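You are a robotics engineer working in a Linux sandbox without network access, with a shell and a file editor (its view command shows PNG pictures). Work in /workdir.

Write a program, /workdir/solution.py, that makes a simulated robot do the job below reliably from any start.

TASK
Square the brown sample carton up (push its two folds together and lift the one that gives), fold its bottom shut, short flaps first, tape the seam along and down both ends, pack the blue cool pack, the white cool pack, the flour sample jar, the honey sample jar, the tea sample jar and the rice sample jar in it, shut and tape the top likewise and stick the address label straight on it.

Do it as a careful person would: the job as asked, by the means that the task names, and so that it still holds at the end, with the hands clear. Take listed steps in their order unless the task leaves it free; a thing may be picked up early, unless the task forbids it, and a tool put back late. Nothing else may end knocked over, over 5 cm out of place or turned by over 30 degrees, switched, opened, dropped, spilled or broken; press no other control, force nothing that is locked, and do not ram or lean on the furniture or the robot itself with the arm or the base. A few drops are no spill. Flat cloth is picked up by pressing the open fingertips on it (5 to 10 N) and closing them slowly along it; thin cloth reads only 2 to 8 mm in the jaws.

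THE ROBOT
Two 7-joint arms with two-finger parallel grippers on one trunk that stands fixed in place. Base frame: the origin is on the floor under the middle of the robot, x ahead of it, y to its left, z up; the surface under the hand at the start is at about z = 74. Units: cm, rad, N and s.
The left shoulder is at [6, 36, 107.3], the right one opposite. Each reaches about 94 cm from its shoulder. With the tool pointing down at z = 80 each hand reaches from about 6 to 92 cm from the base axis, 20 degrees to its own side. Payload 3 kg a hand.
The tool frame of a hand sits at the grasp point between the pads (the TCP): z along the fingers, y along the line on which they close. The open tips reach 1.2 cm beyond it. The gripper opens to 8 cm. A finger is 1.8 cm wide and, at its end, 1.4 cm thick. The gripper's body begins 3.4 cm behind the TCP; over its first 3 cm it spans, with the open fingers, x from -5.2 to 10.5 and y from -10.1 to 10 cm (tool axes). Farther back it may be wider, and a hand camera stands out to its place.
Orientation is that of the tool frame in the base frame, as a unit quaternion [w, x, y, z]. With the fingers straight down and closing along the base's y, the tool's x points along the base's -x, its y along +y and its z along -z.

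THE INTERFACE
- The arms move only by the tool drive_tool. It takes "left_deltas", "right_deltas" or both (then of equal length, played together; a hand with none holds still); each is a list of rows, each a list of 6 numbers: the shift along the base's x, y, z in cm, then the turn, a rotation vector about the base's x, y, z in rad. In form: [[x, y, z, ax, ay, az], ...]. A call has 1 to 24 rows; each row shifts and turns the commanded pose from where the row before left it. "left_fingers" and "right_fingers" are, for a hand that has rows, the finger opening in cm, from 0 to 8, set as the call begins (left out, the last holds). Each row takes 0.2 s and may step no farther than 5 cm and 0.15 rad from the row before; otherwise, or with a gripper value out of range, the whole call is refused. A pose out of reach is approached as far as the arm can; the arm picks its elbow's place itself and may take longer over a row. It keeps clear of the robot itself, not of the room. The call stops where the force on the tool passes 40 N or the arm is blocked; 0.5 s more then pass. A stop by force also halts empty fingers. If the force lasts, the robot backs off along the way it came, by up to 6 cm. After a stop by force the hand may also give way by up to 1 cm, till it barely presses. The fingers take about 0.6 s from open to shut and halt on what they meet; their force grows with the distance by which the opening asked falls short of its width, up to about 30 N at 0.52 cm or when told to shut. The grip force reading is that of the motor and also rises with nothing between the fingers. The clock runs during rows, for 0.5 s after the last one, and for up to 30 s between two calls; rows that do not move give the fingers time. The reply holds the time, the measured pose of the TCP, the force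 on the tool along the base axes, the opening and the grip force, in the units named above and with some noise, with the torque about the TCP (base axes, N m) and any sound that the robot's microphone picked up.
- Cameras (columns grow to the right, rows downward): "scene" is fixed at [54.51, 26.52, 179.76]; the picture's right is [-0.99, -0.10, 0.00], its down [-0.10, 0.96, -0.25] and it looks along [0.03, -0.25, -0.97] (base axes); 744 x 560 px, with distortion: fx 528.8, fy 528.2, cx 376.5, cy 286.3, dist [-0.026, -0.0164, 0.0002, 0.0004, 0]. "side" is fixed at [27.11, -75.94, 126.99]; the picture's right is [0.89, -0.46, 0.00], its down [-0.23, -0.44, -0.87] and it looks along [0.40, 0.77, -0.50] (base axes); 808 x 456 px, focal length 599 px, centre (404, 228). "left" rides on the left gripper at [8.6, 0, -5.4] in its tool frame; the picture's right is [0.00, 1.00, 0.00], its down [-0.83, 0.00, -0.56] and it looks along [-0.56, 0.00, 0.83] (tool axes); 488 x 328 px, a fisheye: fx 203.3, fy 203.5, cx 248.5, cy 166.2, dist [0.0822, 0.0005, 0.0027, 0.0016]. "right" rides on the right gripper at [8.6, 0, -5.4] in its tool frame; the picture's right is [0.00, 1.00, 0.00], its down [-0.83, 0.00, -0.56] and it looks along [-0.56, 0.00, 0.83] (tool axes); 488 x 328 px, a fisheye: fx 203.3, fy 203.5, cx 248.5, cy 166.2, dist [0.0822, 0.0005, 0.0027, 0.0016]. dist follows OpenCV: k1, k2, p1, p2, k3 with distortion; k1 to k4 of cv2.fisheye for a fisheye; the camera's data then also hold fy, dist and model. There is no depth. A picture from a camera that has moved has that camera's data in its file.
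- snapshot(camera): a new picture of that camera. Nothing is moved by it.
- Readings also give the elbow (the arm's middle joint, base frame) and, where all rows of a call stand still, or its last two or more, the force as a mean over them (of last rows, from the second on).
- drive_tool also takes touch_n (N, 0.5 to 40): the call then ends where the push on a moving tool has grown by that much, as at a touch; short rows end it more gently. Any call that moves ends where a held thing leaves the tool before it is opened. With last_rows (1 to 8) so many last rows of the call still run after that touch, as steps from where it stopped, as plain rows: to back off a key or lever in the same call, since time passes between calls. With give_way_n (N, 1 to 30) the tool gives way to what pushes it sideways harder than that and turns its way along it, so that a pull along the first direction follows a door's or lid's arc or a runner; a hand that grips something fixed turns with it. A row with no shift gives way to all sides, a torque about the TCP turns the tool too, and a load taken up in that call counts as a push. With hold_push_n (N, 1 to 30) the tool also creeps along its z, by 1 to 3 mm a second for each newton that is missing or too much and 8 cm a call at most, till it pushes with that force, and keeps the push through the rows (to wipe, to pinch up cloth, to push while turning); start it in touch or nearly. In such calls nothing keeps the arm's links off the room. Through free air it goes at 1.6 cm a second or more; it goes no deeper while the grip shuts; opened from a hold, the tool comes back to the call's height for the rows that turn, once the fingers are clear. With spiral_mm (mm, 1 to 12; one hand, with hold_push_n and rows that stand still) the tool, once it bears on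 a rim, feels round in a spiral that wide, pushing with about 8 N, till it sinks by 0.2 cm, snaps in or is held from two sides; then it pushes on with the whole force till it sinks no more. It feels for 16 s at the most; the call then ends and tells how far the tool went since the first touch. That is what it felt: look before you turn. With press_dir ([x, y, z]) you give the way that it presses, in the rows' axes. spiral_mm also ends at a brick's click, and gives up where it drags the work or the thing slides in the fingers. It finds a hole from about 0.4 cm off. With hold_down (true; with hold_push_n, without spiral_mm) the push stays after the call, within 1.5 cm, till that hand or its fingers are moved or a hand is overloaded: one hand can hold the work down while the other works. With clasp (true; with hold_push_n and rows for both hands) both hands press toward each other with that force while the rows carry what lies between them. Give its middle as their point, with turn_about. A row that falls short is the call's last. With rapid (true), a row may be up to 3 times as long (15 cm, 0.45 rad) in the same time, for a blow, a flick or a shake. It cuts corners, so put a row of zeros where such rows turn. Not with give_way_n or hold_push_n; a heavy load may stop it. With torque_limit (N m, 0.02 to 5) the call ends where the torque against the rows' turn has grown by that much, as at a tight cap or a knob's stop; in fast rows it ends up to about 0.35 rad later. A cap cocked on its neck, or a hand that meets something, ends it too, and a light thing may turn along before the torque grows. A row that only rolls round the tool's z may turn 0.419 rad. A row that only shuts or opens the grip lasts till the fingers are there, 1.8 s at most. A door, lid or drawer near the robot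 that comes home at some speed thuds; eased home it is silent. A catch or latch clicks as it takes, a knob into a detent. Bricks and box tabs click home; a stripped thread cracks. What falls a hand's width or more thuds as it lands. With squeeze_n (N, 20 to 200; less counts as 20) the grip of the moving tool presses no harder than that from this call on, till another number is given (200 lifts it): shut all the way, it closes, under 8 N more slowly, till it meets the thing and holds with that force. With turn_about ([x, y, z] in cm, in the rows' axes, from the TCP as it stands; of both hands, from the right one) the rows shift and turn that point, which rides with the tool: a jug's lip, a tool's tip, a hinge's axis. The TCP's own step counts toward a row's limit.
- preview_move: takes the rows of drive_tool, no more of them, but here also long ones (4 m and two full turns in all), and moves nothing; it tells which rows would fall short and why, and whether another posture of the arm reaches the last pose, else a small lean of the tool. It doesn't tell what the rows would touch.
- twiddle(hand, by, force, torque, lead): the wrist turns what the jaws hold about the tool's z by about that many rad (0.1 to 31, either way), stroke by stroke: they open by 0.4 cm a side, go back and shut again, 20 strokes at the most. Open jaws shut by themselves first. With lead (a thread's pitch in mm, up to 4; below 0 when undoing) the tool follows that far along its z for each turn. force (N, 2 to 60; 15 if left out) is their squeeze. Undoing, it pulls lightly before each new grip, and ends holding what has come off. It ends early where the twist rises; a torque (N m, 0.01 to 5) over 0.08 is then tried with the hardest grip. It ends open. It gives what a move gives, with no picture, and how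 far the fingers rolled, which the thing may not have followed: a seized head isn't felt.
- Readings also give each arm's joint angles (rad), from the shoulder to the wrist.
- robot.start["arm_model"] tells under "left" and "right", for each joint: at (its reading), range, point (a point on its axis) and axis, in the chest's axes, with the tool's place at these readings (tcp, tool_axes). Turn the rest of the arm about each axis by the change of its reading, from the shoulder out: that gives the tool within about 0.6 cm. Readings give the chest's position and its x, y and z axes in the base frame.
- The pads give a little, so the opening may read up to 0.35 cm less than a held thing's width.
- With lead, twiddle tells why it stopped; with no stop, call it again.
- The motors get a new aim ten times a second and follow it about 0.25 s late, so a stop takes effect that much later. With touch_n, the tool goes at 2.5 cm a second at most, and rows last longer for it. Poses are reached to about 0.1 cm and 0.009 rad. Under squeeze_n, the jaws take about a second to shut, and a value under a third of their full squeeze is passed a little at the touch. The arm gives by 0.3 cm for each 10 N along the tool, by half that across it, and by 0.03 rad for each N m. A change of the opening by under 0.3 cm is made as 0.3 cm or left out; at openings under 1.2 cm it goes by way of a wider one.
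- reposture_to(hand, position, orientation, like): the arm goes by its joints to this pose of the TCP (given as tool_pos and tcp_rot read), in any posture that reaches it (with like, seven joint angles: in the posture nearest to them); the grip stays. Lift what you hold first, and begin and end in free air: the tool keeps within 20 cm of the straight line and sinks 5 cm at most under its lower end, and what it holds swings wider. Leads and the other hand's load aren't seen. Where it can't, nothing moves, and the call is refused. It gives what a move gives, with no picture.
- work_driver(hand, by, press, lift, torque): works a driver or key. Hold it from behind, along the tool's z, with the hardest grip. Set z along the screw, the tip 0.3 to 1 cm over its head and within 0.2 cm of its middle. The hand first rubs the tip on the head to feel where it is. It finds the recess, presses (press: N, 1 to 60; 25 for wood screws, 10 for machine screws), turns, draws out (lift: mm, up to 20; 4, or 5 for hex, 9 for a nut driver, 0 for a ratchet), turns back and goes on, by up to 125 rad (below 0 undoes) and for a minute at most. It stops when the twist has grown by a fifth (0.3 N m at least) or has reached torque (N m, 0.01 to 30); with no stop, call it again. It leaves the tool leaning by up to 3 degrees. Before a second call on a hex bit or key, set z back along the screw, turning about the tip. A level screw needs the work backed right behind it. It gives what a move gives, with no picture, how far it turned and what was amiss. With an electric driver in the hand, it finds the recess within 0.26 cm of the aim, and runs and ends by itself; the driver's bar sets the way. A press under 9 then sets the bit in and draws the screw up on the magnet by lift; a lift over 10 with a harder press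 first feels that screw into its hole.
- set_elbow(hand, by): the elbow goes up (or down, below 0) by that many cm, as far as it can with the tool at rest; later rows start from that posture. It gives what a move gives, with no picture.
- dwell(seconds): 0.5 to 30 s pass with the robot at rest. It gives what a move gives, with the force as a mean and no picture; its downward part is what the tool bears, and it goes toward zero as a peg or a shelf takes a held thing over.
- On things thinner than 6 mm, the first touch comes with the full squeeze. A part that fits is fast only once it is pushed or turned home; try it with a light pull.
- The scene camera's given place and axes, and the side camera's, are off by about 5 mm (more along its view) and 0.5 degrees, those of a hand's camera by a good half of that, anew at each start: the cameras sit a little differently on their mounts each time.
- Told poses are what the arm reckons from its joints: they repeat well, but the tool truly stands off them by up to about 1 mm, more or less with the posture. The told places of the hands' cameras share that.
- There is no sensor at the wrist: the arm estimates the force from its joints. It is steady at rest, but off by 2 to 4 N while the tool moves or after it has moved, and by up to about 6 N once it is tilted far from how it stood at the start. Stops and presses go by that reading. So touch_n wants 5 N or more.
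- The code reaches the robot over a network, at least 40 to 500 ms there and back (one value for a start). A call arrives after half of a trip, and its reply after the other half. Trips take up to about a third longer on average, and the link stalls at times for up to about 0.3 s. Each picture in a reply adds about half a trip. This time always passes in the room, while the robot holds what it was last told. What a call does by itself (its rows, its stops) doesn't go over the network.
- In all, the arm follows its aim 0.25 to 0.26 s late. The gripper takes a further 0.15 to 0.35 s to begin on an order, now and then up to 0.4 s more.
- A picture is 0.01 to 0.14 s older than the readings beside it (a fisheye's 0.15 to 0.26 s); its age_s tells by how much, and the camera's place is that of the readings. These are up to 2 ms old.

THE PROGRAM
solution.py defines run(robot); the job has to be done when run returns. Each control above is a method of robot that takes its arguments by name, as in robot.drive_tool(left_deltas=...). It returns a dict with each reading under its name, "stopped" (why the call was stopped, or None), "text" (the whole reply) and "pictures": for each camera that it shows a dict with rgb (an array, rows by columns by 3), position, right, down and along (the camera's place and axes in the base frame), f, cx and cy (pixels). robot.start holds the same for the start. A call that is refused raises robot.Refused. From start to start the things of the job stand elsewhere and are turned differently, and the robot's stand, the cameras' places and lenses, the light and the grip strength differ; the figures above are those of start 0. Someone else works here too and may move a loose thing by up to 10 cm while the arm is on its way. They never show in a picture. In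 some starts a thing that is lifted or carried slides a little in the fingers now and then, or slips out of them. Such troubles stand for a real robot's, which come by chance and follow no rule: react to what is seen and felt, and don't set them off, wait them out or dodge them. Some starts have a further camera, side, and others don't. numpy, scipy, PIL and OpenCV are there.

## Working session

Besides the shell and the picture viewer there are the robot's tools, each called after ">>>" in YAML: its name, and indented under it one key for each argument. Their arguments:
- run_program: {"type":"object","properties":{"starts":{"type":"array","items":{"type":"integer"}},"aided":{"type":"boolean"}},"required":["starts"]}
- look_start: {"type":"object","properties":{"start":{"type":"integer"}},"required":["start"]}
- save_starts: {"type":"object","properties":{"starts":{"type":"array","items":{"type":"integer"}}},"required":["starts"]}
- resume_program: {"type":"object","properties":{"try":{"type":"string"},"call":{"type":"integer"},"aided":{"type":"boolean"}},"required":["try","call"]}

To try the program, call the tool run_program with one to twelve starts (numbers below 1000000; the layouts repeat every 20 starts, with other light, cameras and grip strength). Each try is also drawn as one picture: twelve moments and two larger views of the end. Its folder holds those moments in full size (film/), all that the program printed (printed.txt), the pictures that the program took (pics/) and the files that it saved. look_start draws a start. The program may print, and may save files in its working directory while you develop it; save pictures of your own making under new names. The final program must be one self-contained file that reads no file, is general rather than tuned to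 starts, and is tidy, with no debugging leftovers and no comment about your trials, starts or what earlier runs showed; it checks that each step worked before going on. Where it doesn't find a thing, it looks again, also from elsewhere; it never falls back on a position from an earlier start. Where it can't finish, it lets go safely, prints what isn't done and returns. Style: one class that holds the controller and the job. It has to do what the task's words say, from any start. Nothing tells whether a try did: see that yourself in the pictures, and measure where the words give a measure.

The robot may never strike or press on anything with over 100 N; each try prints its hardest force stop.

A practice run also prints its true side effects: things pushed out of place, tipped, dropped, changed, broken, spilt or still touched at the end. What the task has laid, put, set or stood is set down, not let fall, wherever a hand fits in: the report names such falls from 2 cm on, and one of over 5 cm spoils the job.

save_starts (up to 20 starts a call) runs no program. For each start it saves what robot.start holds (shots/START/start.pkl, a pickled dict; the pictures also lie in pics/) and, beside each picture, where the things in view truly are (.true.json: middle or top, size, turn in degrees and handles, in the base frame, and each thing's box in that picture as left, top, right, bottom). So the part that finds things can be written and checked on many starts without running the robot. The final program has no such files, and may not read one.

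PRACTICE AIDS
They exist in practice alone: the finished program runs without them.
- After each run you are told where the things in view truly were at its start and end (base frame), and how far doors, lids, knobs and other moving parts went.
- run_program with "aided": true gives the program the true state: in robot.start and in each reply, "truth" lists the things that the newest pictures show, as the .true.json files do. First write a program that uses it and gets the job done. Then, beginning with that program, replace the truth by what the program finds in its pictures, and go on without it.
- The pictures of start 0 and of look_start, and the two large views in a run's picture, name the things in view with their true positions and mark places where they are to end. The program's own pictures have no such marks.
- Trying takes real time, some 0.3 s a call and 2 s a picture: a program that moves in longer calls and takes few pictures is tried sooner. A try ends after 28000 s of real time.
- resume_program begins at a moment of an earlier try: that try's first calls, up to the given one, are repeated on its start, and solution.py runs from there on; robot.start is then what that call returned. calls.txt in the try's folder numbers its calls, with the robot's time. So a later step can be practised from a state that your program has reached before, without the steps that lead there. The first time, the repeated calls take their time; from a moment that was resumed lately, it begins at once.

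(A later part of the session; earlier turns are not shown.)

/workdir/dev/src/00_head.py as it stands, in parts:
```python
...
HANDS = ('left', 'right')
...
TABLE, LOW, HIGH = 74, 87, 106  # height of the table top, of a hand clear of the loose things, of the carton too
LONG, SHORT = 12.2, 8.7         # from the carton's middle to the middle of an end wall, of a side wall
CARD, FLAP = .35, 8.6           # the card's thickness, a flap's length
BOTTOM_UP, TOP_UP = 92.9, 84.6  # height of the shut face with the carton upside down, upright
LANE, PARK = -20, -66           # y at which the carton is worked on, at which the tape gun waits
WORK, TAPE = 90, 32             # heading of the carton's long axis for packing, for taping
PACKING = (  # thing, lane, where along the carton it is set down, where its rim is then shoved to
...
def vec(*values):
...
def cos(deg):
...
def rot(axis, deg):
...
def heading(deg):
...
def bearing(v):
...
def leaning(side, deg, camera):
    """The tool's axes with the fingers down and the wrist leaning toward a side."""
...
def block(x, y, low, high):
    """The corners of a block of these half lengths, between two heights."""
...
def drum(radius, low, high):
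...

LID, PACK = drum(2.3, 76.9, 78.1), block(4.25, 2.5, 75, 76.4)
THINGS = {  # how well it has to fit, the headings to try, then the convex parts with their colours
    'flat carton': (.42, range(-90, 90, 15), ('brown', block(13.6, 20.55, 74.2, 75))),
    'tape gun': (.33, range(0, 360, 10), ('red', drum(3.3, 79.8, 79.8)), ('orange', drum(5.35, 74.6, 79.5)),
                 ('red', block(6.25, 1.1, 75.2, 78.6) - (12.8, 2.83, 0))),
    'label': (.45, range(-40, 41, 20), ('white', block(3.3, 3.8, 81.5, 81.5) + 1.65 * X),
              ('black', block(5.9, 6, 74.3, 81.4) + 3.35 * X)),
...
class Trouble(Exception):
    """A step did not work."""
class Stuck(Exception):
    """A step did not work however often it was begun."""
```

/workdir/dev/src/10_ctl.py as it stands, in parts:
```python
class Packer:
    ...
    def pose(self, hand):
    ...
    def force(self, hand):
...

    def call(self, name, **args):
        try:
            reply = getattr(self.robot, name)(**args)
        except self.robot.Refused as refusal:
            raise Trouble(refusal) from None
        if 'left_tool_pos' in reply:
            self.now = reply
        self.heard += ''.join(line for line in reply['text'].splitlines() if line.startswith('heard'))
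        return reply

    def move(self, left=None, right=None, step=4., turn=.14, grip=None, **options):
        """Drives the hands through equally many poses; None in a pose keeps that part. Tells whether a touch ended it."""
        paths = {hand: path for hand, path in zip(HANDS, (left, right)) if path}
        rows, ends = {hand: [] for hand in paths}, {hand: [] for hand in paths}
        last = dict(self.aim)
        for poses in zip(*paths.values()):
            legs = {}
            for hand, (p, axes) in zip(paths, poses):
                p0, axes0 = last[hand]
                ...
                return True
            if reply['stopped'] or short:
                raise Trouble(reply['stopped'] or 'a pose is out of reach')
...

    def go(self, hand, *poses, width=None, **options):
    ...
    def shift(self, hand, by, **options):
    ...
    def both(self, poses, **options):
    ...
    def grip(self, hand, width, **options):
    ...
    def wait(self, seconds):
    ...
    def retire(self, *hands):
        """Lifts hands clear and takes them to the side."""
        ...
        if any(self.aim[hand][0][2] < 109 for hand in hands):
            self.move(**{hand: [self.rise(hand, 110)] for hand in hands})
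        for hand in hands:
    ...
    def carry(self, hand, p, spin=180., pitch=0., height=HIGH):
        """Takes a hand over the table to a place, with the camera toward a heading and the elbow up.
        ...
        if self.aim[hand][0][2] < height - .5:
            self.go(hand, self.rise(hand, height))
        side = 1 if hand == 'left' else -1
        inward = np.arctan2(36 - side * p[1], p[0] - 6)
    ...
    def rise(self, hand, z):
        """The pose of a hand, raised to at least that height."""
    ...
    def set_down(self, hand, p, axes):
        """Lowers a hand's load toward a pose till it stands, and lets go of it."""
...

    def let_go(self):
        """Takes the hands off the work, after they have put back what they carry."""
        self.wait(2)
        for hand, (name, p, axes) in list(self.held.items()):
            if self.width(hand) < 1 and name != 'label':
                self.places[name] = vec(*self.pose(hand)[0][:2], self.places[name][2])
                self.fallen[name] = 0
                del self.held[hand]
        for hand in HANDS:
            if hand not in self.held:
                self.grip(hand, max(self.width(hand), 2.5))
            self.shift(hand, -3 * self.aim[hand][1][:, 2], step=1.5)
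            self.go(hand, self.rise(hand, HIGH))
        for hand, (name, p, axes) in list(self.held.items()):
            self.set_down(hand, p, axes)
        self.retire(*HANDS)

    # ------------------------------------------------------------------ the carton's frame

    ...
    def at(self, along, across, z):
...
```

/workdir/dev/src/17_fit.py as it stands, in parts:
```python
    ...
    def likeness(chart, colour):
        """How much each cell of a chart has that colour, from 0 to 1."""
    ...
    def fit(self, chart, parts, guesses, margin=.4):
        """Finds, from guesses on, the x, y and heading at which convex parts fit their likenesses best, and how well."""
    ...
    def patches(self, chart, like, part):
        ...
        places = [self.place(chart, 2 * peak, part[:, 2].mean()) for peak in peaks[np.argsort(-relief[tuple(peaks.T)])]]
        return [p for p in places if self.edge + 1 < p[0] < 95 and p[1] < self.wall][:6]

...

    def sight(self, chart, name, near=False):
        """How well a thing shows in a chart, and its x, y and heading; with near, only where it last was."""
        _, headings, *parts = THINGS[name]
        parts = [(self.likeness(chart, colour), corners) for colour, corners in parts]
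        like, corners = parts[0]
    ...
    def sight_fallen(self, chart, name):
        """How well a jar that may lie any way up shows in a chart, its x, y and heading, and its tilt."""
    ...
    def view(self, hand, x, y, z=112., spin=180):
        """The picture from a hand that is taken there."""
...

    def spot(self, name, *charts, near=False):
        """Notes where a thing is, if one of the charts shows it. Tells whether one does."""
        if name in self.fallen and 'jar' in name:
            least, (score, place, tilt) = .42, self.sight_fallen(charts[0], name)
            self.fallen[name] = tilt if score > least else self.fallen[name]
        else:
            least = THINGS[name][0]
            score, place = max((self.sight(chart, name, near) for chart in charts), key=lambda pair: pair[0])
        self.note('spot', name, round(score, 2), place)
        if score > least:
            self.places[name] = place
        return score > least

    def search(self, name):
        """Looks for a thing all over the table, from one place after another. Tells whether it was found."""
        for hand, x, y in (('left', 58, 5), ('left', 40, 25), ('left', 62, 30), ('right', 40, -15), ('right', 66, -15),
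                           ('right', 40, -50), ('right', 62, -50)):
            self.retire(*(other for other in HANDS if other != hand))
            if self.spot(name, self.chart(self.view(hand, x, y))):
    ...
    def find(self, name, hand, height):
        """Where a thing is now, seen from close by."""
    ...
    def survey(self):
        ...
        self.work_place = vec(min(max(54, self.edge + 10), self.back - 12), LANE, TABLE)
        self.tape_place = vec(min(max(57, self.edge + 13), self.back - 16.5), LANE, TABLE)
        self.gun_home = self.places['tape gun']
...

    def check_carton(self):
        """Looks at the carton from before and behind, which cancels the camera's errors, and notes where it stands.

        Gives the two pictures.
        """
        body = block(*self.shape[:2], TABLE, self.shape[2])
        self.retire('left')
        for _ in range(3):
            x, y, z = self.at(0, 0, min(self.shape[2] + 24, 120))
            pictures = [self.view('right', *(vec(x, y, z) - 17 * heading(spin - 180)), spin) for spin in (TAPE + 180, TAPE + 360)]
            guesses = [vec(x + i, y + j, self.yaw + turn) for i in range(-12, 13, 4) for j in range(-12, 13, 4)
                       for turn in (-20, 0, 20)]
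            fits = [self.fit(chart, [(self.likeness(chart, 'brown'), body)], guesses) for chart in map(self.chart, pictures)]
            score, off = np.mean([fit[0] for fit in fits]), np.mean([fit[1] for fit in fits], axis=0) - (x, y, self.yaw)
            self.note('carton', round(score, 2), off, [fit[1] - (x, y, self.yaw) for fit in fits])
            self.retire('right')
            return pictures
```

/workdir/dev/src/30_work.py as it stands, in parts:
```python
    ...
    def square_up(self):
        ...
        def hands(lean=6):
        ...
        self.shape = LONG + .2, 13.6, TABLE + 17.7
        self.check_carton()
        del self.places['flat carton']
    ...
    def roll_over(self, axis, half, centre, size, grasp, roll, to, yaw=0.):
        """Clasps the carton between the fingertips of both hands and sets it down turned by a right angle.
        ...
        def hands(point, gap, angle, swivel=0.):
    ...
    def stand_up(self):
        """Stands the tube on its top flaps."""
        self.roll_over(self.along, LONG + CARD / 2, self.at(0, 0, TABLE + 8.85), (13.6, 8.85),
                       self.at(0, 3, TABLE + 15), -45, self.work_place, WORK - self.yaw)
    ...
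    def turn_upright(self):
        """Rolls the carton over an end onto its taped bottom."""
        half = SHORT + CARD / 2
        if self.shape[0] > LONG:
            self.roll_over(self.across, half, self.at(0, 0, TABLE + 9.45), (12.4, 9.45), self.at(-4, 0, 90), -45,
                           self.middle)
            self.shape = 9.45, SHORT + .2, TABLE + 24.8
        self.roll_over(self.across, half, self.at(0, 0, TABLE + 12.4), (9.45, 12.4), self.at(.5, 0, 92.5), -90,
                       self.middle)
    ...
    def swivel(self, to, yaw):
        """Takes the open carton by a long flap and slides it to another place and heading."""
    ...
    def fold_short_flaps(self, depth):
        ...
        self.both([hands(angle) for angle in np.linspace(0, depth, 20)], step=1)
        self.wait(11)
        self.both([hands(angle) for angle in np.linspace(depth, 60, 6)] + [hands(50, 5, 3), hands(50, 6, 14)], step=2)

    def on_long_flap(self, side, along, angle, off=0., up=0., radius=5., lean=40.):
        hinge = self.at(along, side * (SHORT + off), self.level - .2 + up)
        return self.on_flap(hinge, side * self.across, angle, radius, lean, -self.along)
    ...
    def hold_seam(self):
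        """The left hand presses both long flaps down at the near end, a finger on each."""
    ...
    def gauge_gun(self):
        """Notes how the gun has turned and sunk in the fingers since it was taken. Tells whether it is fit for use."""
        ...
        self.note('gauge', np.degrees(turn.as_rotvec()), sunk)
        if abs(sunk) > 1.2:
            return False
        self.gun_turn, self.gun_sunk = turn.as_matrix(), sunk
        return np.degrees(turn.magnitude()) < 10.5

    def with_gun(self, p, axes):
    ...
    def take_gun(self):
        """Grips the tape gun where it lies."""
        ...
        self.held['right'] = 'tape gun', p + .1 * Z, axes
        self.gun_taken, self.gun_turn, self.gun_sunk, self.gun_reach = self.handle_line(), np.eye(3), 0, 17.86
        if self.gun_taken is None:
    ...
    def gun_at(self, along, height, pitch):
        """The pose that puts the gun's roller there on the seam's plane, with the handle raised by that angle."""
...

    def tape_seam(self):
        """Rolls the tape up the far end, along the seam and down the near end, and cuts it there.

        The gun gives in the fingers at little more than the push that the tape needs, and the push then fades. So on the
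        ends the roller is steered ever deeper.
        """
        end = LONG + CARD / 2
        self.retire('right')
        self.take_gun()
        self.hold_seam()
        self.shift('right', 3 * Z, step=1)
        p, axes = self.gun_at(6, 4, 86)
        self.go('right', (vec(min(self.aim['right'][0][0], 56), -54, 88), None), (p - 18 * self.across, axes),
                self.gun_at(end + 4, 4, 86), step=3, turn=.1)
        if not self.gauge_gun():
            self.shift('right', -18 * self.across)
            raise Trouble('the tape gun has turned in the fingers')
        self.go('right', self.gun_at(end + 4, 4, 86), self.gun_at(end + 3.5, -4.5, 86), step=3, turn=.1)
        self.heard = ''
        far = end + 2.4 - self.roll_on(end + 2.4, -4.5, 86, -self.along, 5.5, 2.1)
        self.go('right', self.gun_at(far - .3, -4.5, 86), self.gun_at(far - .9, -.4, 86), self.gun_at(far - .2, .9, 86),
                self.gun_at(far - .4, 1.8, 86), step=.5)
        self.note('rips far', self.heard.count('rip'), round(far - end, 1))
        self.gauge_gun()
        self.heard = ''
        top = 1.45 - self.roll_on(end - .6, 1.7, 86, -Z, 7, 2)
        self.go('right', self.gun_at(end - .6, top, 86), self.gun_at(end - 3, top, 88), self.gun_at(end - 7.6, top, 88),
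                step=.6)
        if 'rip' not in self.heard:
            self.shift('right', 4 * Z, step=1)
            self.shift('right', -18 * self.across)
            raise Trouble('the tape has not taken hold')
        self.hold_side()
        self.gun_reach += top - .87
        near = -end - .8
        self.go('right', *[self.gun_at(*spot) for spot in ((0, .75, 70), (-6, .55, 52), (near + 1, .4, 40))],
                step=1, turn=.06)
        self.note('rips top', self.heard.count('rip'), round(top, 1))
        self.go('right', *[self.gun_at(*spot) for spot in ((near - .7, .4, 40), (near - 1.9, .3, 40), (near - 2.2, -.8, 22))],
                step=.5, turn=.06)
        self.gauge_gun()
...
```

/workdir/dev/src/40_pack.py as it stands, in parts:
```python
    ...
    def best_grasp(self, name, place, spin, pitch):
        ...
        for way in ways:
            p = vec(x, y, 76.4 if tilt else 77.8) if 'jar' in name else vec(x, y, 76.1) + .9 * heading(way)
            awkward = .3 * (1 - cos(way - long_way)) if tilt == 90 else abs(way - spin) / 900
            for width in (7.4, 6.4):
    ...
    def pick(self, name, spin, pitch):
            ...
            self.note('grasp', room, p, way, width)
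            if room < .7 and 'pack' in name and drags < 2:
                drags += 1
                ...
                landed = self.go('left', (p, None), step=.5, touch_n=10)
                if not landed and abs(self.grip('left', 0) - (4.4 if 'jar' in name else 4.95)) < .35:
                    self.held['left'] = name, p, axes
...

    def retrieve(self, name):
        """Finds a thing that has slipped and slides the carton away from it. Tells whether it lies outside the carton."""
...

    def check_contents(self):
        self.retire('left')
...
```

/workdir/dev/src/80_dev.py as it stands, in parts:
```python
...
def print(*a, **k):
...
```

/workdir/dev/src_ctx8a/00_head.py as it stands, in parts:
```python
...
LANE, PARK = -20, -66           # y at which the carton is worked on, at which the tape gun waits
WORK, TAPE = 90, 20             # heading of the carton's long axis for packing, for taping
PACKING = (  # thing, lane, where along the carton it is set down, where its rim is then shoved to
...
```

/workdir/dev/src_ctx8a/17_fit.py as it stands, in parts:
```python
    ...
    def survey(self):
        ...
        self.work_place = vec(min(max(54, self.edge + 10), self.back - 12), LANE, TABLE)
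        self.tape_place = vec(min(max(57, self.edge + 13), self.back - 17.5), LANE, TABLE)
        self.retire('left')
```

```bash
cd /workdir/dev; grep -h -B1 -A3 "left the tool" ../runs/05[47]*/log.txt | sed -E 's/ (fb|kb|lb|rb|lw)=[0-9]+//g; s/ C\[[^ ]*//' | cut -c1-230 | head -60; grep -h "Mishap" ../runs/05[4-9]*/log.txt | sort | uniq -c
```

```text
   MOVED white cool pack [57.5 37.9 75.2] -> [58.7 -2.5 75.3] yaw -45.0 tilt 178
[277] 460s pack L[62.9,-7.3,107.6] F[-1,-4,1] w0.0g23 R[47.9,-48.3,109.9] F[0,-1,0] w5.0 | ~thud | stopped (left hand): the held thing left the tool; the commanded pose is now the measured one
[278] 462s pack L[63.2,-6.7,107.7] F[-1,-2,-1] w0.0g30 R[48.0,-48.0,110.0] F[-1,0,2] w5.0
[279] 464s pack L[62.6,-6.5,106.0] F[-1,-2,1] w0.0g30 R[48.0,-48.0,110.0] F[-1,0,2] w5.0
[280] 466s pack L[62.6,-6.5,94.0] F[0,-3,-1] w8.0
--
   MOVED red tape gun [ 57.3 -64.4  76.9] -> [ 55.4 -65.7  76.9] yaw -2.0 tilt 0
[130] 232s gun R[53.3,-66.0,90.1] F[0,-1,-2] w0.0g18 | stopped in row 4 (right hand): the held thing left the tool; the commanded pose is now the measured one
[131] 233s gun R[53.3,-66.0,106.1] F[1,-1,-2] w0.0g18
[132] 234s gun L[49.5,-23.1,94.6] F[-3,-2,8] w6.0 R[57.5,-63.2,106.0] F[2,1,-2] w0.0g18
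[133] 236s gun R[57.6,-63.2,100.0] F[-1,0,-2] w8.0
--
   MOVED red tape gun [ 64.1 -41.5  76.9] -> [ 63.7 -44.7  76.9] yaw 32.0 tilt 0
[22] 33s park R[59.7,-55.2,79.9] F[0,-1,-1] w0.0g22 | stopped in row 4 (right hand): the held thing left the tool; the commanded pose is now the measured one
TROUBLE stopped in row 4 (right hand): the held thing left the tool; the commanded pose is now the measured one
--
   MOVED blue cool pack [42.1 32.5 75.2] -> [55.3 -0.7 75.2] yaw 90.0 tilt 0
[261] 467s blue L[54.9,-6.2,99.9] F[-1,0,-1] w0.5 | ~thud | stopped in row 8 (left hand): the held thing left the tool; the commanded pose is now the measured one
Mishap: stopped in row 8 (left hand): the held thing left the tool; the commanded pose is now the measured one
[262] 469s blue L[54.9,-6.2,99.9] F[-1,-1,0] w0.0g30 R[48.0,-48.0,110.0] F[0,1,1] w8.0
[263] 472s blue L[54.9,-6.3,100.0] F[-2,0,0] w2.5
[264] 473s blue L[55.2,-6.3,102.9] F[-1,0,-1] w2.5
--
   MOVED white cool pack [57.5 37.9 75.2] -> [59.  -6.7 76.8] yaw 5.0 tilt 90
[333] 598s white L[55.2,-11.0,100.0] F[0,-1,-1] w0.5 | ~thud | stopped in row 9 (left hand): the held thing left the tool; the commanded pose is now the measured one
Mishap: stopped in row 9 (left hand): the held thing left the tool; the commanded pose is now the measured one
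[334] 600s white L[55.2,-11.0,100.0] F[-1,-1,-1] w0.0g30 R[48.0,-48.0,110.0] F[0,0,2] w5.0
[335] 602s white L[55.2,-11.0,100.0] F[-1,-1,-1] w2.5
[336] 603s white L[55.6,-11.0,103.0] F[-1,-1,-3] w2.5
--
   MOVED tea sample jar [47.  32.5 76. ] -> [49.7 17.  76. ] yaw 25.0 tilt 0
[344] 661s tea L[51.8,14.3,87.0] F[0,0,0] w2.4 | ~thud | stopped in row 7 (left hand): the held thing left the tool; the commanded pose is now the measured one
Mishap: stopped in row 7 (left hand): the held thing left the tool; the commanded pose is now the measured one
[345] 663s tea L[51.8,14.3,87.0] F[0,0,0] w0.0g20 R[48.0,-48.0,110.0] F[0,1,2] w8.0
[346] 665s tea L[51.8,14.3,87.0] F[0,0,0] w2.5
[347] 666s tea L[51.8,14.3,90.0] F[2,1,1] w2.5
--
   MOVED rice sample jar [53.3 40.5 76. ] -> [53.4 29.1 76. ] yaw -63.0 tilt 0
[387] 745s rice L[53.7,25.8,87.0] F[0,-1,0] w0.0g21 | stopped in row 6 (left hand): the held thing left the tool; the commanded pose is now the measured one
Mishap: stopped in row 6 (left hand): the held thing left the tool; the commanded pose is now the measured one
[388] 747s rice L[53.7,25.8,87.0] F[0,0,0] w0.0g21 R[48.0,-48.0,110.0] F[0,0,0] w8.0
[389] 749s rice L[53.7,25.8,87.0] F[0,0,0] w2.5
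[390] 750s rice L[54.0,25.7,90.1] F[1,0,1] w2.5
     12 Mishap: a pose is out of reach
      1 Mishap: stopped in row 4 (left hand): the force on the tool passed its limit at 40 N (the readings are from after the stop); the commanded pose is now the measured one
      1 Mishap: stopped in row 6 (left hand): the held thing left the tool; the commanded pose is now the measured one
      1 Mishap: stopped in row 7 (left hand): the held thing left the tool; the commanded pose is now the measured one
      1 Mishap: stopped in row 8 (left hand): the held thing left the tool; the commanded pose is now the measured one
      1 Mishap: stopped in row 9 (left hand): the held thing left the tool; the commanded pose is now the measured one
```

```bash
cd /workdir/dev; for r in 058_start8 059_start12 059_start3 059_start6; do grep -h "note carton" ../runs/$r/log.txt | sed -E 's/\[array.*\)\]//' | cut -c1-100; done; ./lf 057_start8 bottom 130 | head -24; ./lf 057_start8 top 130 | head -50
```

```text
   note carton 0.52 [ 0.5  -0.08 -0.44]  true [ 0.6 -0.1  0. ]
   note carton 0.56 [-0.04 -0.41  0.4 ]  true [-4.4 -1.1  0. ]
   note carton 0.53 [ 0.05  0.22 -1.04]  true [0.1 0.  0. ]
   note carton 0.53 [-0.57 -0.91 -0.03]  true [-5.  -1.4  0. ]
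   note carton 0.56 [ 0.17 -0.14  1.71]  true [ 0.1 -0.2  1. ]
   note carton 0.48 [ 0.13 -0.29  0.63]  true [-4.1 -0.7  0. ]
   note carton 0.47 [-0.47  0.14 -0.5 ]  true [0.  0.1 0. ]
   note carton 0.48 [ 0.24 -0.47  0.06]  true [ 0.5 -0.4  0. ]
   note carton 0.49 [ 0.27 -0.4   0.04]  true [ 0.5 -0.4  0. ]
   note carton 0.49 [ 0.29 -0.43  0.09]  true [ 0.5 -0.4  0. ]
   note carton 0.49 [ 0.27 -0.48  0.2 ]  true [ 0.5 -0.4  0. ]
== bottom at call 115 qL [ 0.2 -0.4  0.   2.4  0.   1.1  0.2] qR [-0.3 -0.4  0.   2.4  0.   1.1 -0.3]
116 L[56.7,-1.0,94.7] F[0,1,2] w7.9 R[56.8,-38.9,94.8] F[0,-1,-1] w8.0 C[45.3,-20.0,87.6]y-90t90
117 L[56.8,-6.0,89.8] F[1,-2,6] w8.0 R[56.8,-33.9,89.8] F[1,4,4] w8.0 C[45.4,-19.8,87.6]y-90t90 lb=144 rb=146
118 L[56.8,-5.9,89.8] F[1,-2,5] w8.0 R[56.8,-33.9,89.8] F[1,4,4] w8.0 C[45.4,-19.8,87.6]y-90t90 lb=145 rb=146
   note short [ 0.8 -1.5  4.8] [0.8 3.6 4.1]
119 L[56.7,-0.3,107.6] F[2,-1,1] w7.9 R[56.8,-39.7,107.6] F[0,-1,0] w8.0 C[45.3,-19.8,87.6]y-90t90 lb=88 lw=89 rb=89
120 L[56.8,-0.3,109.9] F[1,-1,1] w7.9 C[45.3,-19.8,87.6]y-90t90 lb=88 lw=89 rb=89
121 L[48.0,28.0,110.1] F[0,1,1] w7.9 R[56.8,-39.6,107.6] F[-1,0,1] w8.0 C[45.3,-19.8,87.6]y-90t90 lb=88 rb=89
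122 R[62.8,-20.0,108.9] F[0,0,1] w5.0 C[45.3,-19.8,87.6]y-90t90 lb=88 lw=89 rb=89
123 R[62.7,-20.0,99.4] F[0,0,1] w5.0 C[45.3,-19.8,87.6]y-90t90 lb=88 lw=89 rb=89
124 R[62.7,-20.0,99.4] F[-1,0,1] w0.3g28 C[45.3,-19.9,87.6]y-90t90 lb=88 lw=89 rb=89
125 R[60.0,-28.1,99.6] F[1,1,0] w0.3g29 C[54.2,-11.8,87.6]y-160t90 lb=88 lw=89 rb=89
126 R[60.0,-28.1,99.5] F[1,0,0] w5.0 C[54.3,-11.9,87.6]y-160t90 lb=88 lw=89 rb=89
127 R[60.1,-28.1,108.9] F[0,0,1] w5.0 C[54.3,-11.9,87.6]y-160t90 lb=88 lw=89 rb=89
128 L[51.8,-5.7,95.4] F[0,-2,2] w7.9 R[62.3,-34.3,95.6] F[0,-2,1] w8.0 C[54.3,-11.9,87.6]y-160t90 lb=88 rb=89
129 L[54.4,-12.4,91.3] F[0,5,10] w8.0 R[59.9,-27.7,91.2] F[1,-3,8] w8.0 C[54.6,-12.0,87.6]y-160t90 fb=87
130 L[54.4,-12.4,91.3] F[1,4,10] w8.0 R[59.9,-27.7,91.2] F[1,-3,8] w8.0 C[54.6,-12.0,87.6]y-160t90 fb=88
131 L[51.0,-3.3,104.2] F[1,-1,2] w7.9 R[63.2,-36.6,104.3] F[1,-1,0] w8.0 C[54.6,-11.9,87.6]y-160t90 fb=49 kb=51 lb=88 lw=89 rb=89
   box off [ 0.4 -0.3  0. ] [ 57. -20.]
== tape at call 131 qL [0.6 0.  0.1 2.3 1.  0.4 0.2] qR [-0.2  0.3 -0.1  1.8  0.6  1.5 -0.7]
== top at call 426 qL [ 0.2 -0.4 -0.   2.4 -0.   1.1  0.2] qR [ 0.2 -0.   0.1  2.   0.   1.2  0.3]
427 L[56.7,-1.1,86.5] F[1,-2,1] w8.0 R[56.7,-38.9,86.6] F[1,0,1] w8.0 C[45.3,-20.2,79.3]y90t90
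428 L[56.8,-6.9,82.9] F[3,-1,6] w8.0 R[56.8,-33.1,82.8] F[-1,0,6] w8.0 C[45.4,-20.2,79.2]y90t90 lt=117 rt=113
429 L[56.8,-6.9,82.9] F[2,0,6] w8.0 R[56.8,-33.1,82.8] F[-1,0,5] w8.0 C[45.4,-20.2,79.2]y90t90 lt=117 rt=114
   note short [2.  0.4 6.1] [-0.6 -0.2  5. ]
430 L[56.7,-0.2,99.3] F[1,-1,2] w8.0 R[56.7,-39.7,99.3] F[0,-1,0] w8.0 C[45.4,-20.2,79.2]y90t90 lt=70 rt=68
431 L[56.7,-0.2,109.9] F[2,-2,1] w8.0 C[45.4,-20.2,79.2]y90t90 lt=70 rt=68
432 L[48.0,28.0,110.0] F[1,0,1] w8.0 R[56.7,-39.7,99.4] F[1,-1,1] w8.0 C[45.4,-20.2,79.2]y90t90 lt=70 rt=68
433 L[45.3,-4.5,91.2] F[1,-1,4] w4.0 R[55.5,-20.0,90.7] F[0,0,0] w8.0 C[45.4,-20.2,79.2]y90t90 lt=70 rt=68
434 L[45.3,-9.4,91.2] F[2,-2,3] w4.0 R[56.6,-19.9,85.3] F[0,1,5] w8.0 C[45.4,-20.2,79.2]y90t90 kt=-7 lt=91 rt=91
435 L[45.3,-9.4,91.2] F[4,-2,3] w0.3g28 C[45.4,-20.2,79.2]y90t90 kt=-7 lt=92 rt=91
436 L[51.8,-9.4,86.8] F[3,0,7] w0.3g28 C[45.4,-20.3,79.2]y90t90 ft=69 kt=-7 lt=92 rt=92
437 R[58.3,-19.9,103.8] F[0,1,0] w8.0 C[45.4,-20.3,79.2]y90t90 ft=69 rt=88
438 L[51.7,-9.5,86.8] F[2,-1,7] w0.3g29 R[58.3,-19.9,103.8] F[1,-1,1] w8.0 C[45.4,-20.3,79.2]y90t90 ft=69 rt=88
439 L[49.4,-9.5,89.7] F[1,-1,3] w0.3g28 C[45.4,-20.3,79.2]y91t90 ft=38 rt=84
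440 L[49.4,-9.5,89.7] F[1,0,2] w2.5 C[45.4,-20.3,79.2]y91t90 ft=38 rt=84
441 L[47.6,0.5,104.7] F[1,-1,3] w2.5 C[45.4,-20.3,79.2]y91t90 ft=38 lt=88 rt=84
442 L[47.6,0.5,110.0] F[1,-2,3] w2.5 C[45.4,-20.3,79.2]y91t90 ft=38 lt=88 rt=84
443 L[48.0,28.0,110.0] F[1,0,1] w2.5 R[58.3,-19.9,103.7] F[1,2,1] w8.0 C[45.4,-20.3,79.2]y91t90 ft=38 lt=88 rt=84
444 R[62.8,-19.9,100.6] F[0,0,0] w5.0 C[45.4,-20.3,79.2]y91t90 ft=38 lt=88 rt=84
445 R[62.8,-20.0,91.3] F[0,0,2] w5.0 C[45.4,-20.3,79.2]y91t90 ft=38 lt=88 rt=84
446 R[62.8,-20.0,91.2] F[0,0,1] w0.3g28 C[45.4,-20.3,79.2]y90t90 ft=38 lt=88 rt=84
   MOVED blue cool pack [ 57.8 -11.2  75.9] -> [ 66.6 -20.5  75.9] yaw 10.0 tilt 0
   MOVED white cool pack [ 57.8 -29.1  75.9] -> [ 49.8 -26.5  75.9] yaw 25.0 tilt 0
   MOVED flour sample jar [ 49.7 -10.5  76.8] -> [ 64.6 -12.6  76.8] yaw 99.0 tilt 0
   MOVED honey sample jar [ 49.8 -15.2  76.8] -> [ 60.2 -14.2  76.8] yaw 13.0 tilt 0
   MOVED tea sample jar [ 49.9 -21.4  76.4] -> [ 54.4 -16.5  76.4] yaw -48.0 tilt 0
   MOVED rice sample jar [ 56.7 -20.   76.4] -> [ 58.  -22.4  76.4] yaw -134.0 tilt 0
447 R[60.1,-28.1,91.2] F[0,1,1] w0.3g29 C[53.9,-11.8,79.2]y20t90 ft=38 lt=88 rt=84
448 R[60.1,-28.1,91.2] F[0,0,0] w5.0 C[53.9,-11.8,79.2]y20t90 ft=38 lt=88 rt=84
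449 R[60.0,-28.1,100.6] F[0,0,1] w5.0 C[53.9,-11.8,79.2]y20t90 ft=38 lt=88 rt=84
450 L[52.9,-8.8,87.2] F[1,-2,4] w8.0 R[62.5,-34.8,89.4] F[0,0,-1] w8.0 C[53.9,-11.8,79.2]y20t90 ft=38 lt=88 rt=84
451 L[54.3,-12.4,83.3] F[0,1,8] w8.0 C[53.9,-11.9,79.2]y20t90 ft=83 lt=90 rt=89
452 L[54.3,-12.5,82.8] F[1,2,9] w8.0 C[53.9,-11.9,79.2]y20t90 ft=89 lt=90 rt=90
453 L[54.3,-12.5,82.7] F[1,2,12] w8.0 C[53.9,-11.9,79.2]y20t90 ft=90 lt=90 rt=90
454 L[54.3,-12.5,82.7] F[-2,2,16] w8.0 C[53.9,-11.9,79.2]y20t90 ft=90 lt=90 rt=90
455 L[54.3,-12.5,82.6] F[-2,4,19] w8.0 C[53.9,-11.9,79.2]y20t90 ft=90 lt=90 rt=90
456 L[54.3,-12.5,82.6] F[-5,5,22] w8.0 C[53.9,-11.9,79.2]y20t90 ft=90 lt=90 rt=90
457 L[54.3,-12.5,82.6] F[-5,5,22] w8.0 C[53.9,-11.9,79.2]y20t90 ft=90 lt=90 rt=90
458 L[54.3,-12.5,82.6] F[-3,4,23] w8.0 C[53.9,-11.9,79.2]y20t90 ft=90 lt=90 rt=90
459 L[54.3,-12.5,82.6] F[-4,4,25] w8.0 C[53.9,-11.9,79.2]y20t90 ft=90 lt=90 rt=90
460 R[59.8,-27.3,82.9] F[-1,2,8] w8.0 C[53.9,-11.9,79.2]y20t90 ft=90 kt=88 lt=90 rt=90
461 L[54.4,-12.5,82.6] F[-3,5,25] w8.0 R[59.8,-27.3,82.9] F[0,2,7] w8.0 C[53.9,-11.9,79.2]y20t90 ft=90 kt=89 lt=90 rt=90
462 L[50.9,-3.4,96.0] F[1,-1,2] w8.0 R[62.6,-35.2,97.4] F[0,0,-1] w8.0 C[53.9,-11.9,79.2]y20t90 ft=53 kt=50 lt=88 rt=88
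   box off [-0.1  0.   0. ] [ 57. -20.]
== tape2 at call 462 qL [ 0.5  0.2  0.2  2.3  1.3  0.3 -0.1] qR [ 0.   0.4 -0.2  1.8  0.7  1.4 -0.8]
```

```bash
cd /workdir/dev; cp -r src src_ctx9; cat > ed1.py <<'E'
from sub import *
sub('00_head.py','WORK, TAPE = 90, 32 ','WORK, TAPE = 90, 20 ')
sub('17_fit.py','self.back - 16.5','self.back - 17.5')
sub('00_head.py',"LID, PACK = drum(2.3, 76.9, 78.1), block(4.25, 2.5, 75, 76.4)","LID, PACK, PACK_ON_EDGE = drum(2.3, 76.9, 78.1), block(4.25, 2.5, 75, 76.4), block(4.25, 1.2, 75, 79)")
sub('10_ctl.py',"""        self.gun_taken, self.gun_turn,""","""        self.floor = None  # the colours in the open carton at the last look
        self.taped = False
        self.gun_taken, self.gun_turn,""")
fun('10_ctl.py','call','''
    def call(self, name, **args):
        """Uses one of the robot's controls, and keeps track of what is heard and of what slips from the hands."""
        try:
            reply = getattr(self.robot, name)(**args)
        except self.robot.Refused as refusal:
            raise Trouble(refusal) from None
        if 'left_tool_pos' in reply:
            self.now = reply
        self.heard += ''.join(line for line in reply['text'].splitlines() if line.startswith('heard'))
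        for hand, (thing, *_) in list(self.held.items()):
            if f'{hand} hand): the held thing left' in reply['text'] or self.width(hand) < 1 and thing != 'label':
                del self.held[hand]
                if thing != 'label':
                    self.places[thing], self.fallen[thing] = vec(*self.pose(hand)[0][:2], self.places[thing][2]), 0
                raise Trouble(f'the {thing} has slipped')
        return reply
''')
sub('10_ctl.py',"step=4., turn=.14, grip=None, **options):","step=4., turn=.14, grip=None, roughly=False, **options):")
sub('10_ctl.py',"if reply['stopped'] or short:","if reply['stopped'] or short and not roughly:")
sub('10_ctl.py',"""            self.move(**{hand: [self.rise(hand, 110)] for hand in hands})""","""            self.move(**{hand: [self.rise(hand, 110)] for hand in hands}, roughly=True)""")
sub('10_ctl.py',"""            self.go(hand, self.rise(hand, height))
        side""","""            self.go(hand, self.rise(hand, height), roughly=True)
        side""")
fun('10_ctl.py','let_go','''
    def let_go(self):
        """Takes the hands off the work, and puts back what they carry unless it sticks to them."""
        self.aim = {hand: self.pose(hand) for hand in HANDS}
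        self.wait(2)
        for hand in HANDS[::-1]:
            if hand not in self.held:
                self.grip(hand, max(self.width(hand), 2.5), roughly=True)
            fingers = self.aim[hand][1][:, 2]
            taping = hand == 'right' and hand in self.held and fingers[2] > -.5
            self.shift(hand, -(18 if taping else 3) * fingers, step=1.5, roughly=True)
            self.go(hand, self.rise(hand, HIGH), roughly=True)
        for hand, (name, p, axes) in list(self.held.items()):
            if name != 'label':
                self.carry(hand, p, bearing(axes[:, 0]) % 360)
                self.set_down(hand, p, axes)
        self.retire(*HANDS)
''')
# seeing
sub('17_fit.py',"""        return [p for p in places if self.edge + 1 < p[0] < 95 and p[1] < self.wall][:6]""",
"""        return [p for p in places if self.edge + 1 < p[0] < (95 if p[1] > 15 else min(self.back, 95)) and p[1] < self.wall][:6]""")
sub('17_fit.py','''    def sight(self, chart, name, near=False):
        """How well a thing shows in a chart, and its x, y and heading; with near, only where it last was."""
        _, headings, *parts = THINGS[name]
        parts = [(self.likeness(chart, colour), corners) for colour, corners in parts]''','''    def sight(self, chart, name, near=False, shape=None):
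        """How well a thing shows in a chart, and its x, y and heading; with near, only where it last was."""
        _, headings, *parts = THINGS[name]
        parts = [(self.likeness(chart, colour), corners if shape is None else shape) for colour, corners in parts]''')
fun('17_fit.py','spot','''
    def spot(self, name, *charts, near=False):
        """Notes where a thing is, if one of the charts shows it. Tells whether one does."""
        least, tilt = THINGS[name][0], None
        if name in self.fallen and 'jar' in name:
            least, (score, place, tilt) = .42, self.sight_fallen(charts[0], name)
        elif name in self.fallen and 'pack' in name:
            score, place, tilt = max(((*self.sight(charts[0], name, near, shape), tilt)
                                      for shape, tilt in ((PACK, 0), (PACK_ON_EDGE, 90))), key=lambda option: option[0])
        else:
            score, place = max((self.sight(chart, name, near) for chart in charts), key=lambda option: option[0])
        self.note('spot', name, round(score, 2), place, tilt)
        if score > least:
            self.places[name] = place
            if tilt is not None:
                self.fallen[name] = tilt
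        return score > least
''')
fun('17_fit.py','check_carton','''
    def check_carton(self):
        """Looks at the carton from before and behind, which cancels the camera's errors. Gives the two pictures.

        Where the hands have put it is known better than it is seen, so its pose is mended only if it is clearly off.
        """
        body = block(*self.shape[:2], TABLE, self.shape[2])
        self.retire('left')
        for _ in range(3):
            x, y, z = self.at(0, 0, min(self.shape[2] + 24, 120))
            pictures = [self.view('right', *(vec(x, y, z) - 17 * heading(spin - 180)), spin)
                        for spin in (TAPE + 180, TAPE + 360)]
            guesses = [vec(x + i, y + j, self.yaw + turn) for i in range(-8, 9, 4) for j in range(-16, 17, 4)
                       for turn in (-40, -20, 0, 20, 40)]
            fits = [self.fit(chart, [(self.likeness(chart, 'brown'), body)], guesses) for chart in map(self.chart, pictures)]
            score, (*place, yaw) = (np.mean(values, axis=0) for values in zip(*fits))
            off = np.hypot(place[0] - x, place[1] - y)
            self.note('carton', round(score, 2), vec(*place, yaw) - (x, y, self.yaw))
            if score > .3:
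                if off > 1.3 or abs(yaw - self.yaw) > 4:
                    self.middle, self.yaw = vec(*place, TABLE), yaw
                if off < 4:
                    self.retire('right')
                    return pictures
        raise Trouble('the carton is not seen as it should stand')
''')
# taping
sub('30_work.py','''        if abs(sunk) > 1.2:
            return False
        self.gun_turn, self.gun_sunk = turn.as_matrix(), sunk
        return np.degrees(turn.magnitude()) < 10.5''','''        if abs(sunk) > 1.2:
            return False
        if np.degrees((turn * Rotation.from_matrix(self.gun_turn.T)).magnitude()) > 4 or abs(sunk - self.gun_sunk) > .5:
            self.gun_turn, self.gun_sunk = turn.as_matrix(), sunk
        return np.degrees(turn.magnitude()) < 10.5''')
fun('30_work.py','roll_on','''
    def roll_on(self, along, height, pitch, way, reach, rest):
        """Rolls to a place and pushes on from there till more tape is heard to take hold. Tells how far it pushed.

        The gun gives in the fingers at little more than the push that the tape needs, and the push then fades.
        """
        start, axes = self.gun_at(along, height, pitch)
        self.heard = ''
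        for gone in np.arange(0, reach, .2):
            self.go('right', (start + gone * way, axes), (None, None), (None, None), step=.4, turn=.06)
            if 'rip' in self.heard or (rest - self.force('right')) @ way > 8:
                break
        self.note('roll', height, round(gone, 1), self.heard, round((rest - self.force('right')) @ way, 1))
        return gone

    def hover(self, *spots):
        """Takes the roller through places off the carton. Gives the force that is then read."""
        self.go('right', *[self.gun_at(*spot) for spot in spots], (None, None), (None, None), step=.6, turn=.06)
        return self.force('right')
''')
fun('30_work.py','tape_seam','''
    def tape_seam(self):
        """Rolls the tape up the far end, along the seam and down the near end, and cuts it there."""
        self.retire('right')
        self.take_gun()
        self.hold_seam()
        self.shift('right', 3 * Z, step=1)
        p, axes = self.gun_at(6, 4, 86)
        self.go('right', (vec(min(self.aim['right'][0][0], 56), -54, 88), None), (p - 18 * self.across, axes),
                self.gun_at(END + 4, 4, 86), step=3, turn=.1)
        if not self.gauge_gun():
            raise Trouble('the tape gun has turned in the fingers')
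        self.tape_far_end()
        self.gauge_gun()
        self.tape_top()
        self.gauge_gun()
        self.tape_near_end()
        self.shift('right', -18 * self.across + 6 * self.along)
        self.shift('left', 3 * Z, step=1.5)

    def tape_far_end(self):
        self.go('right', self.gun_at(END + 4, 4, 86), self.gun_at(END + 3.5, -4.5, 86), step=3, turn=.1)
        rest = self.hover((END + 2.4, -4.5, 86))
        wall = along = END + 2.2 - self.roll_on(END + 2.2, -4.5, 86, -self.along, 2.1, rest)
        for height in (-2.7, -1):
            along -= self.roll_on(along - .1, height, 86, -self.along, .7, rest) + .1
        self.hover((along, -.4, 86), (wall - .2, .9, 86), (wall - .4, 1.8, 86))

    def tape_top(self):
        rest = self.hover((END - .6, 1.7, 86))
        top = 1.25 - self.roll_on(END - .6, 1.5, 86, -Z, 1.7, rest)
        self.go('right', self.gun_at(END - .6, top, 86), self.gun_at(END - 3, top, 88), self.gun_at(END - 7.6, top, 88),
                step=.6)
        if 'rip' not in self.heard and not self.taped:
            raise Trouble('the tape has not taken hold')
        self.taped = True
        self.hold_side()
        self.gun_reach += top - .87
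        self.go('right', *[self.gun_at(*spot) for spot in ((0, .75, 70), (-6, .55, 52), (-END + .2, .4, 40))],
                step=1, turn=.06)
        self.note('rips top', self.heard.count('rip'), round(top, 1))
        self.hover((-END - 1.5, .4, 40), (-END - 2.7, .3, 40))

    def tape_near_end(self):
        """The lower the handle, the harder the roller can push; but near the robot the handle has to stay up."""
        pitch, along = np.interp(self.middle[0], [48.5, 56], [38, 24]), -END - 1.8
        rest = self.hover((-END - 3, -1, pitch), (-END - 2, -1, pitch))
        for height, handle, reach in ((-1, pitch, 2.1), (-2.8, pitch, .9), (-4.6, 40, .7)):
            along += self.roll_on(along, height, handle, self.along, reach, rest)
        for pitch in range(44, 63, 3):
            self.heard = ''
            self.go('right', self.gun_at(along, -4.6, pitch), turn=.04)
            if 'snap' in self.heard:
                break
        else:
            raise Trouble('the tape was not cut')
        self.go('right', self.gun_at(-END - 4.8, -4.4, pitch), self.gun_at(-END - 4.8, 5, pitch), step=1.5)
''')
sub('00_head.py',"BOTTOM_UP, TOP_UP =","END, SIDE = LONG + CARD / 2, SHORT + CARD / 2\nBOTTOM_UP, TOP_UP =")
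sub('30_work.py',"self.roll_over(self.along, LONG + CARD / 2,","self.roll_over(self.along, END,")
sub('30_work.py',"""        half = SHORT + CARD / 2
        if self.shape[0] > LONG:
            self.roll_over(self.across, half,""","""        if self.shape[0] > LONG:
            self.roll_over(self.across, SIDE,""")
sub('30_work.py',"self.roll_over(self.across, half, self.at(0, 0, TABLE + 12.4)","self.roll_over(self.across, SIDE, self.at(0, 0, TABLE + 12.4)")
fun('30_work.py','tape','''
    def bare_stretches(self, pictures):
        """The stretches of the seam that show no tape in the pictures from before and behind. Tape is redder than card."""
        along, across = np.meshgrid(np.arange(-1, 1, .2), np.arange(-7, 7, .2))
        bare = []
        for picture, end, name in zip(pictures, (-1, 1), ('near', 'far')):
            for run in (1.5, 4.5, 7.5, 10.5, END + 1.7, END + 3):
                points = (self.at(0, 0, self.level) + end * np.minimum(run + along, END)[..., None] * self.along
                          + across[..., None] * self.across - np.maximum(run + along - END, 0)[..., None] * Z)
                rgb = self.colours(picture, points)
                redness = (rgb[..., 0] - rgb[..., 1]) / rgb.sum(axis=2)
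                ratio = np.median(redness[np.abs(across) < 1.2]) / np.median(redness[np.abs(across) > 4])
                self.note('strip', name, round(run, 1), round(ratio, 2))
                if not ratio > 1.13:
                    bare.append(f'the {name} ' + ('end' if run > END else 'half'))
        return sorted(set(bare))

    def tape(self, gun_place):
        """Tapes the shut face and lays the gun down; again, if the strip then shows a gap."""
        self.taped = False
        for _ in range(3):
            self.attempt(self.tape_seam)
            self.attempt(self.lay_gun, gun_place)
            self.shape = END, SIDE, self.level
            bare = self.bare_stretches(self.attempt(self.check_carton))
            if not bare:
                return
        raise Stuck('no tape is seen on ' + ' and '.join(bare))
''')
sub('30_work.py',"""        self.wait(11)
        self.both([hands(angle) for angle in np.linspace(depth, 60, 6)] + [hands(50, 5, 3), hands(50, 6, 14)], step=2)
""","""        self.wait(11)
        pushed = self.force('left') + self.force('right')
        self.both([hands(angle) for angle in np.linspace(depth, 60, 6)] + [hands(50, 5, 3), hands(50, 6, 14)], step=2)
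        self.note('short', (pushed - self.force('left') - self.force('right')).round(1))
""")
# packing
sub('40_pack.py',"""            p = vec(x, y, 76.4 if tilt else 77.8) if 'jar' in name else vec(x, y, 76.1) + .9 * heading(way)""",
"""            p = vec(x, y, 76.4 if tilt else 77.8) if 'jar' in name else vec(x, y, 77.8 if tilt else 76.1) + .9 * heading(way)""")
sub('40_pack.py',"""            awkward = .3 * (1 - cos(way - long_way)) if tilt == 90 else""","""            awkward = .3 * (1 - cos(way - long_way)) if tilt == 90 and 'jar' in name else""")
sub('40_pack.py',"""            if room < .7 and 'pack' in name and drags < 2:""","""            if room < .7 and 'pack' in name and drags < 2 and not self.fallen.get(name):""")
sub('40_pack.py',"""                if not landed and abs(self.grip('left', 0) - (4.4 if 'jar' in name else 4.95)) < .35:""",
"""                thickness = 4.4 if 'jar' in name else 2.35 if self.fallen.get(name) else 4.95
                if not landed and abs(self.grip('left', 0) - thickness) < .35:""")
fun('40_pack.py','retrieve','''
    def look_inside(self):
        """Looks into the open carton. Tells whether a thing lies in it that did not at the last such find."""
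        picture = self.view('left', *self.at(0, -4.6, 108))
        along, across = (grid[..., None] for grid in np.meshgrid(np.arange(-12, 12.1, .25), np.arange(-8.5, 8.6, .25)))
        rgb = cv2.GaussianBlur(self.colours(picture, self.at(0, 0, 77.5) + along * self.along + across * self.across), (0, 0), 1)
        floor = np.log(rgb / np.median(rgb, axis=(0, 1)))
        area = np.inf
        if self.floor is not None:
            change = floor - self.floor
            change = np.linalg.norm(change - .6 * change.mean(axis=2, keepdims=True), axis=2)
            area = ndimage.binary_opening(change > .22, np.ones((6, 6))).sum() / 16
        self.note('inside', round(area, 1))
        if area > 7:
            self.floor = floor
        return area > 7

    def retrieve(self, name):
        """Finds a thing that has slipped and slides the carton away from it. Tells whether it lies outside the carton."""
        def gap():
            return self.room(vec((*self.places[name][:2], TABLE)), [self.carton_body(0)])

        def make_way():
            if gap() < 12 and self.places[name][1] > LANE:
                self.retire('left')
                self.swivel(self.work_place - 16 * Y, WORK)
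                self.retire('right')

        if self.look_inside():
            return False
        make_way()
        self.find(name, 'left', 108)
        make_way()
        return True
''')
fun('40_pack.py','stow','''
    def inside(self, lane, along, z, entering=False):
        """The pose of the left hand in a lane of the carton.

        The hand only just fits in. It leans away from the robot, which keeps the wrist off the flaps.
        """
        camera, lateral = heading(self.yaw - 90 * lane), (3.7 if lane > 0 else -2.4) - .7 * lane * entering
        lean = rot(self.across, np.interp(along, [1.8, 2.5], [0, -10]))
        return self.at(along, lateral, z), lean @ leaning(camera, 6 * lane, camera)

    def stow(self, name, lane, spot, rim):
        """Sets a thing down at a spot in a lane of the carton, and shoves it on till its rim stands as given."""
        spin, pitch = WORK - 90 * lane, 6 * lane
        if name in self.fallen and not self.retrieve(name):
            del self.places[name]
            self.retire('left')
            self.swivel(self.work_place, WORK)
            self.retire('right')
            return
        self.pick(name, spin, min(pitch, 0))
        for _ in range(4):
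            if 'jar' in name and self.fallen.get(name):
                self.tip(name)
                self.pick(name, spin, min(pitch, 0))
        width, beside = self.width('left'), vec(self.work_place[0], LANE + LONG + 14, LOW)
        low = 78.75 if 'jar' in name or self.fallen.get(name) else 77.3
        self.go('left', self.rise('left', LOW), (beside, None))
        self.carry('left', beside, spin, pitch, LOW)
        self.swivel(self.work_place, WORK)
        self.retire('right')
        self.go('left', self.rise('left', 100), self.inside(lane, 0, 100, True))
        self.go('left', self.inside(lane, 0, 86, True), self.inside(lane, 0, 84), (None, None), step=2)
        stacked = self.go('left', self.inside(lane, spot, low + 2), self.inside(lane, spot, low + .5), step=.5, touch_n=10)
        if not stacked:
            self.go('left', self.inside(lane, spot, low), step=.5)
        self.grip('left', width + 1.1)
        del self.held['left']
        self.places[name], self.fallen[name] = vec(*self.middle[:2], 0), 0
        self.go('left', self.inside(lane, spot, 84 if stacked else 81.5), step=2)
        if rim and not stacked:
            self.shove(lane, rim, min(low, 78.1))
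        self.go('left', self.inside(lane, 0, 84), self.inside(lane, 0, 86, True), self.inside(lane, 0, 100, True), step=3)
        if not self.look_inside():
            raise Trouble(f'the {name} is not seen in the carton')
        del self.places[name]

    def shove(self, lane, rim, z):
        """Pushes a thing toward an end of the carton: with the shut fingers, then by opening them."""
        behind, opening = -1.75 if rim > 0 else 2.5, float(np.clip(2 * (abs(rim) - 2.6), 0, 8))
        self.go('left', self.inside(lane, 0, 81.5), self.inside(lane, behind, 81.5), (None, None), width=0, step=1)
        blocked = self.go('left', self.inside(lane, behind, z), self.inside(lane, rim - np.sign(rim) * (opening / 2 + 1.4), z),
                          step=.5, touch_n=12)
        self.note('shove', blocked)
        if opening and not blocked:
            self.grip('left', opening)
            self.go('left', self.inside(lane, 0, z), (None, None), width=opening - 1.5)
        self.go('left', (self.aim['left'][0] + 3 * Z, None), self.inside(lane, 0, 82), step=2)
''')
fun('40_pack.py','check_contents','''
    def ready_to_pack(self):
        self.retire('left')
        self.swivel(self.work_place, WORK)
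        self.check_carton()
        self.look_inside()
''')
E
python3 ed1.py; tail -5 src/40_pack.py; cat > v7.py <<'E'
from vis import *
import sys
P.note=lambda *a:None
for run in sorted(glob.glob('/workdir/runs/'+sys.argv[1]+'*')):
    out=[]
    for f in sorted(glob.glob(f'{run}/*_rub_right.pkl'))[-2:]+sorted(glob.glob(f'{run}/*_tape2_right.pkl'))[-2:]:
        d=pickle.load(open(f,'rb')); P.middle,P.yaw,P.level=d['box']; P.edge,P.wall=d['table']; ch=P.chart(d['pic'])
        like=(1-np.maximum(P.likeness(ch,'brown'),P.likeness(ch,'orange')))*ch['seen']
        g=[vec(*P.at(a,c,0)[:2],P.yaw) for a in (-3,0,3) for c in (0,2,4)]
        s,p=P.fit(ch,[(like,block(5.7,3.8,P.level,P.level))],g); o=vec(*p[:2],0)-P.at(0,0,0)
        t=[t for t in d['truth'] if 'label' in t['name']]; b=[t for t in d['truth'] if t['name'].endswith('inside')]
        print(f[-28:],round(s,2),vec(o@P.along,o@P.across,p[2]-P.yaw).round(1), [(vec((vec(*t['centre'])-P.middle)@P.along,(vec(*t['centre'])-P.middle)@P.across,t['yaw']+90-P.yaw).round(1)) for t in t], [x['yaw'] for x in b])
E
python3 v7.py 057
```

```text
    def ready_to_pack(self):
        self.retire('left')
        self.swivel(self.work_place, WORK)
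        self.check_carton()
        self.look_inside()
57_start10/632_rub_right.pkl 0.6 [-0.5  4.6  0.7] [array([-0.4,  4.5,  0. ])] [21.0]
57_start10/635_rub_right.pkl 0.55 [-0.1  4.6 -0.3] [array([-0.4,  4.5,  0. ])] [21.0]
_start10/569_tape2_right.pkl 0.0 [-3. -0.  0.] [array([ 23.6,  35.6, -20. ])] [20.0]
_start10/572_tape2_right.pkl 0.0 [0. 0. 0.] [array([ 23.6,  35.6, -20. ])] [20.0]
57_start11/546_rub_right.pkl 0.8 [-0.4  3.9 -1. ] [array([ 0. ,  3.9, -1. ])] [21.0]
57_start11/549_rub_right.pkl 0.78 [ 0.5  4.  -0.8] [array([ 0. ,  3.9, -1. ])] [21.0]
_start11/507_tape2_right.pkl 0.0 [-3. -0.  0.] [array([ 19.9,  35.7, -18. ])] [21.0]
_start11/510_tape2_right.pkl 0.0 [0. 0. 0.] [array([ 19.9,  35.7, -18. ])] [21.0]
057_start8/592_rub_right.pkl 0.78 [0.2 4.4 1. ] [array([0.5, 4.3, 1. ])] [20.0]
057_start8/595_rub_right.pkl 0.72 [1.1 4.  1.3] [array([0.5, 4.3, 1. ])] [20.0]
7_start8/553_tape2_right.pkl 0.0 [-3. -0.  0.] [array([26.1, 29.3,  5. ])] [20.0]
7_start8/556_tape2_right.pkl 0.0 [0. 0. 0.] [array([26.1, 29.3,  5. ])] [20.0]
```

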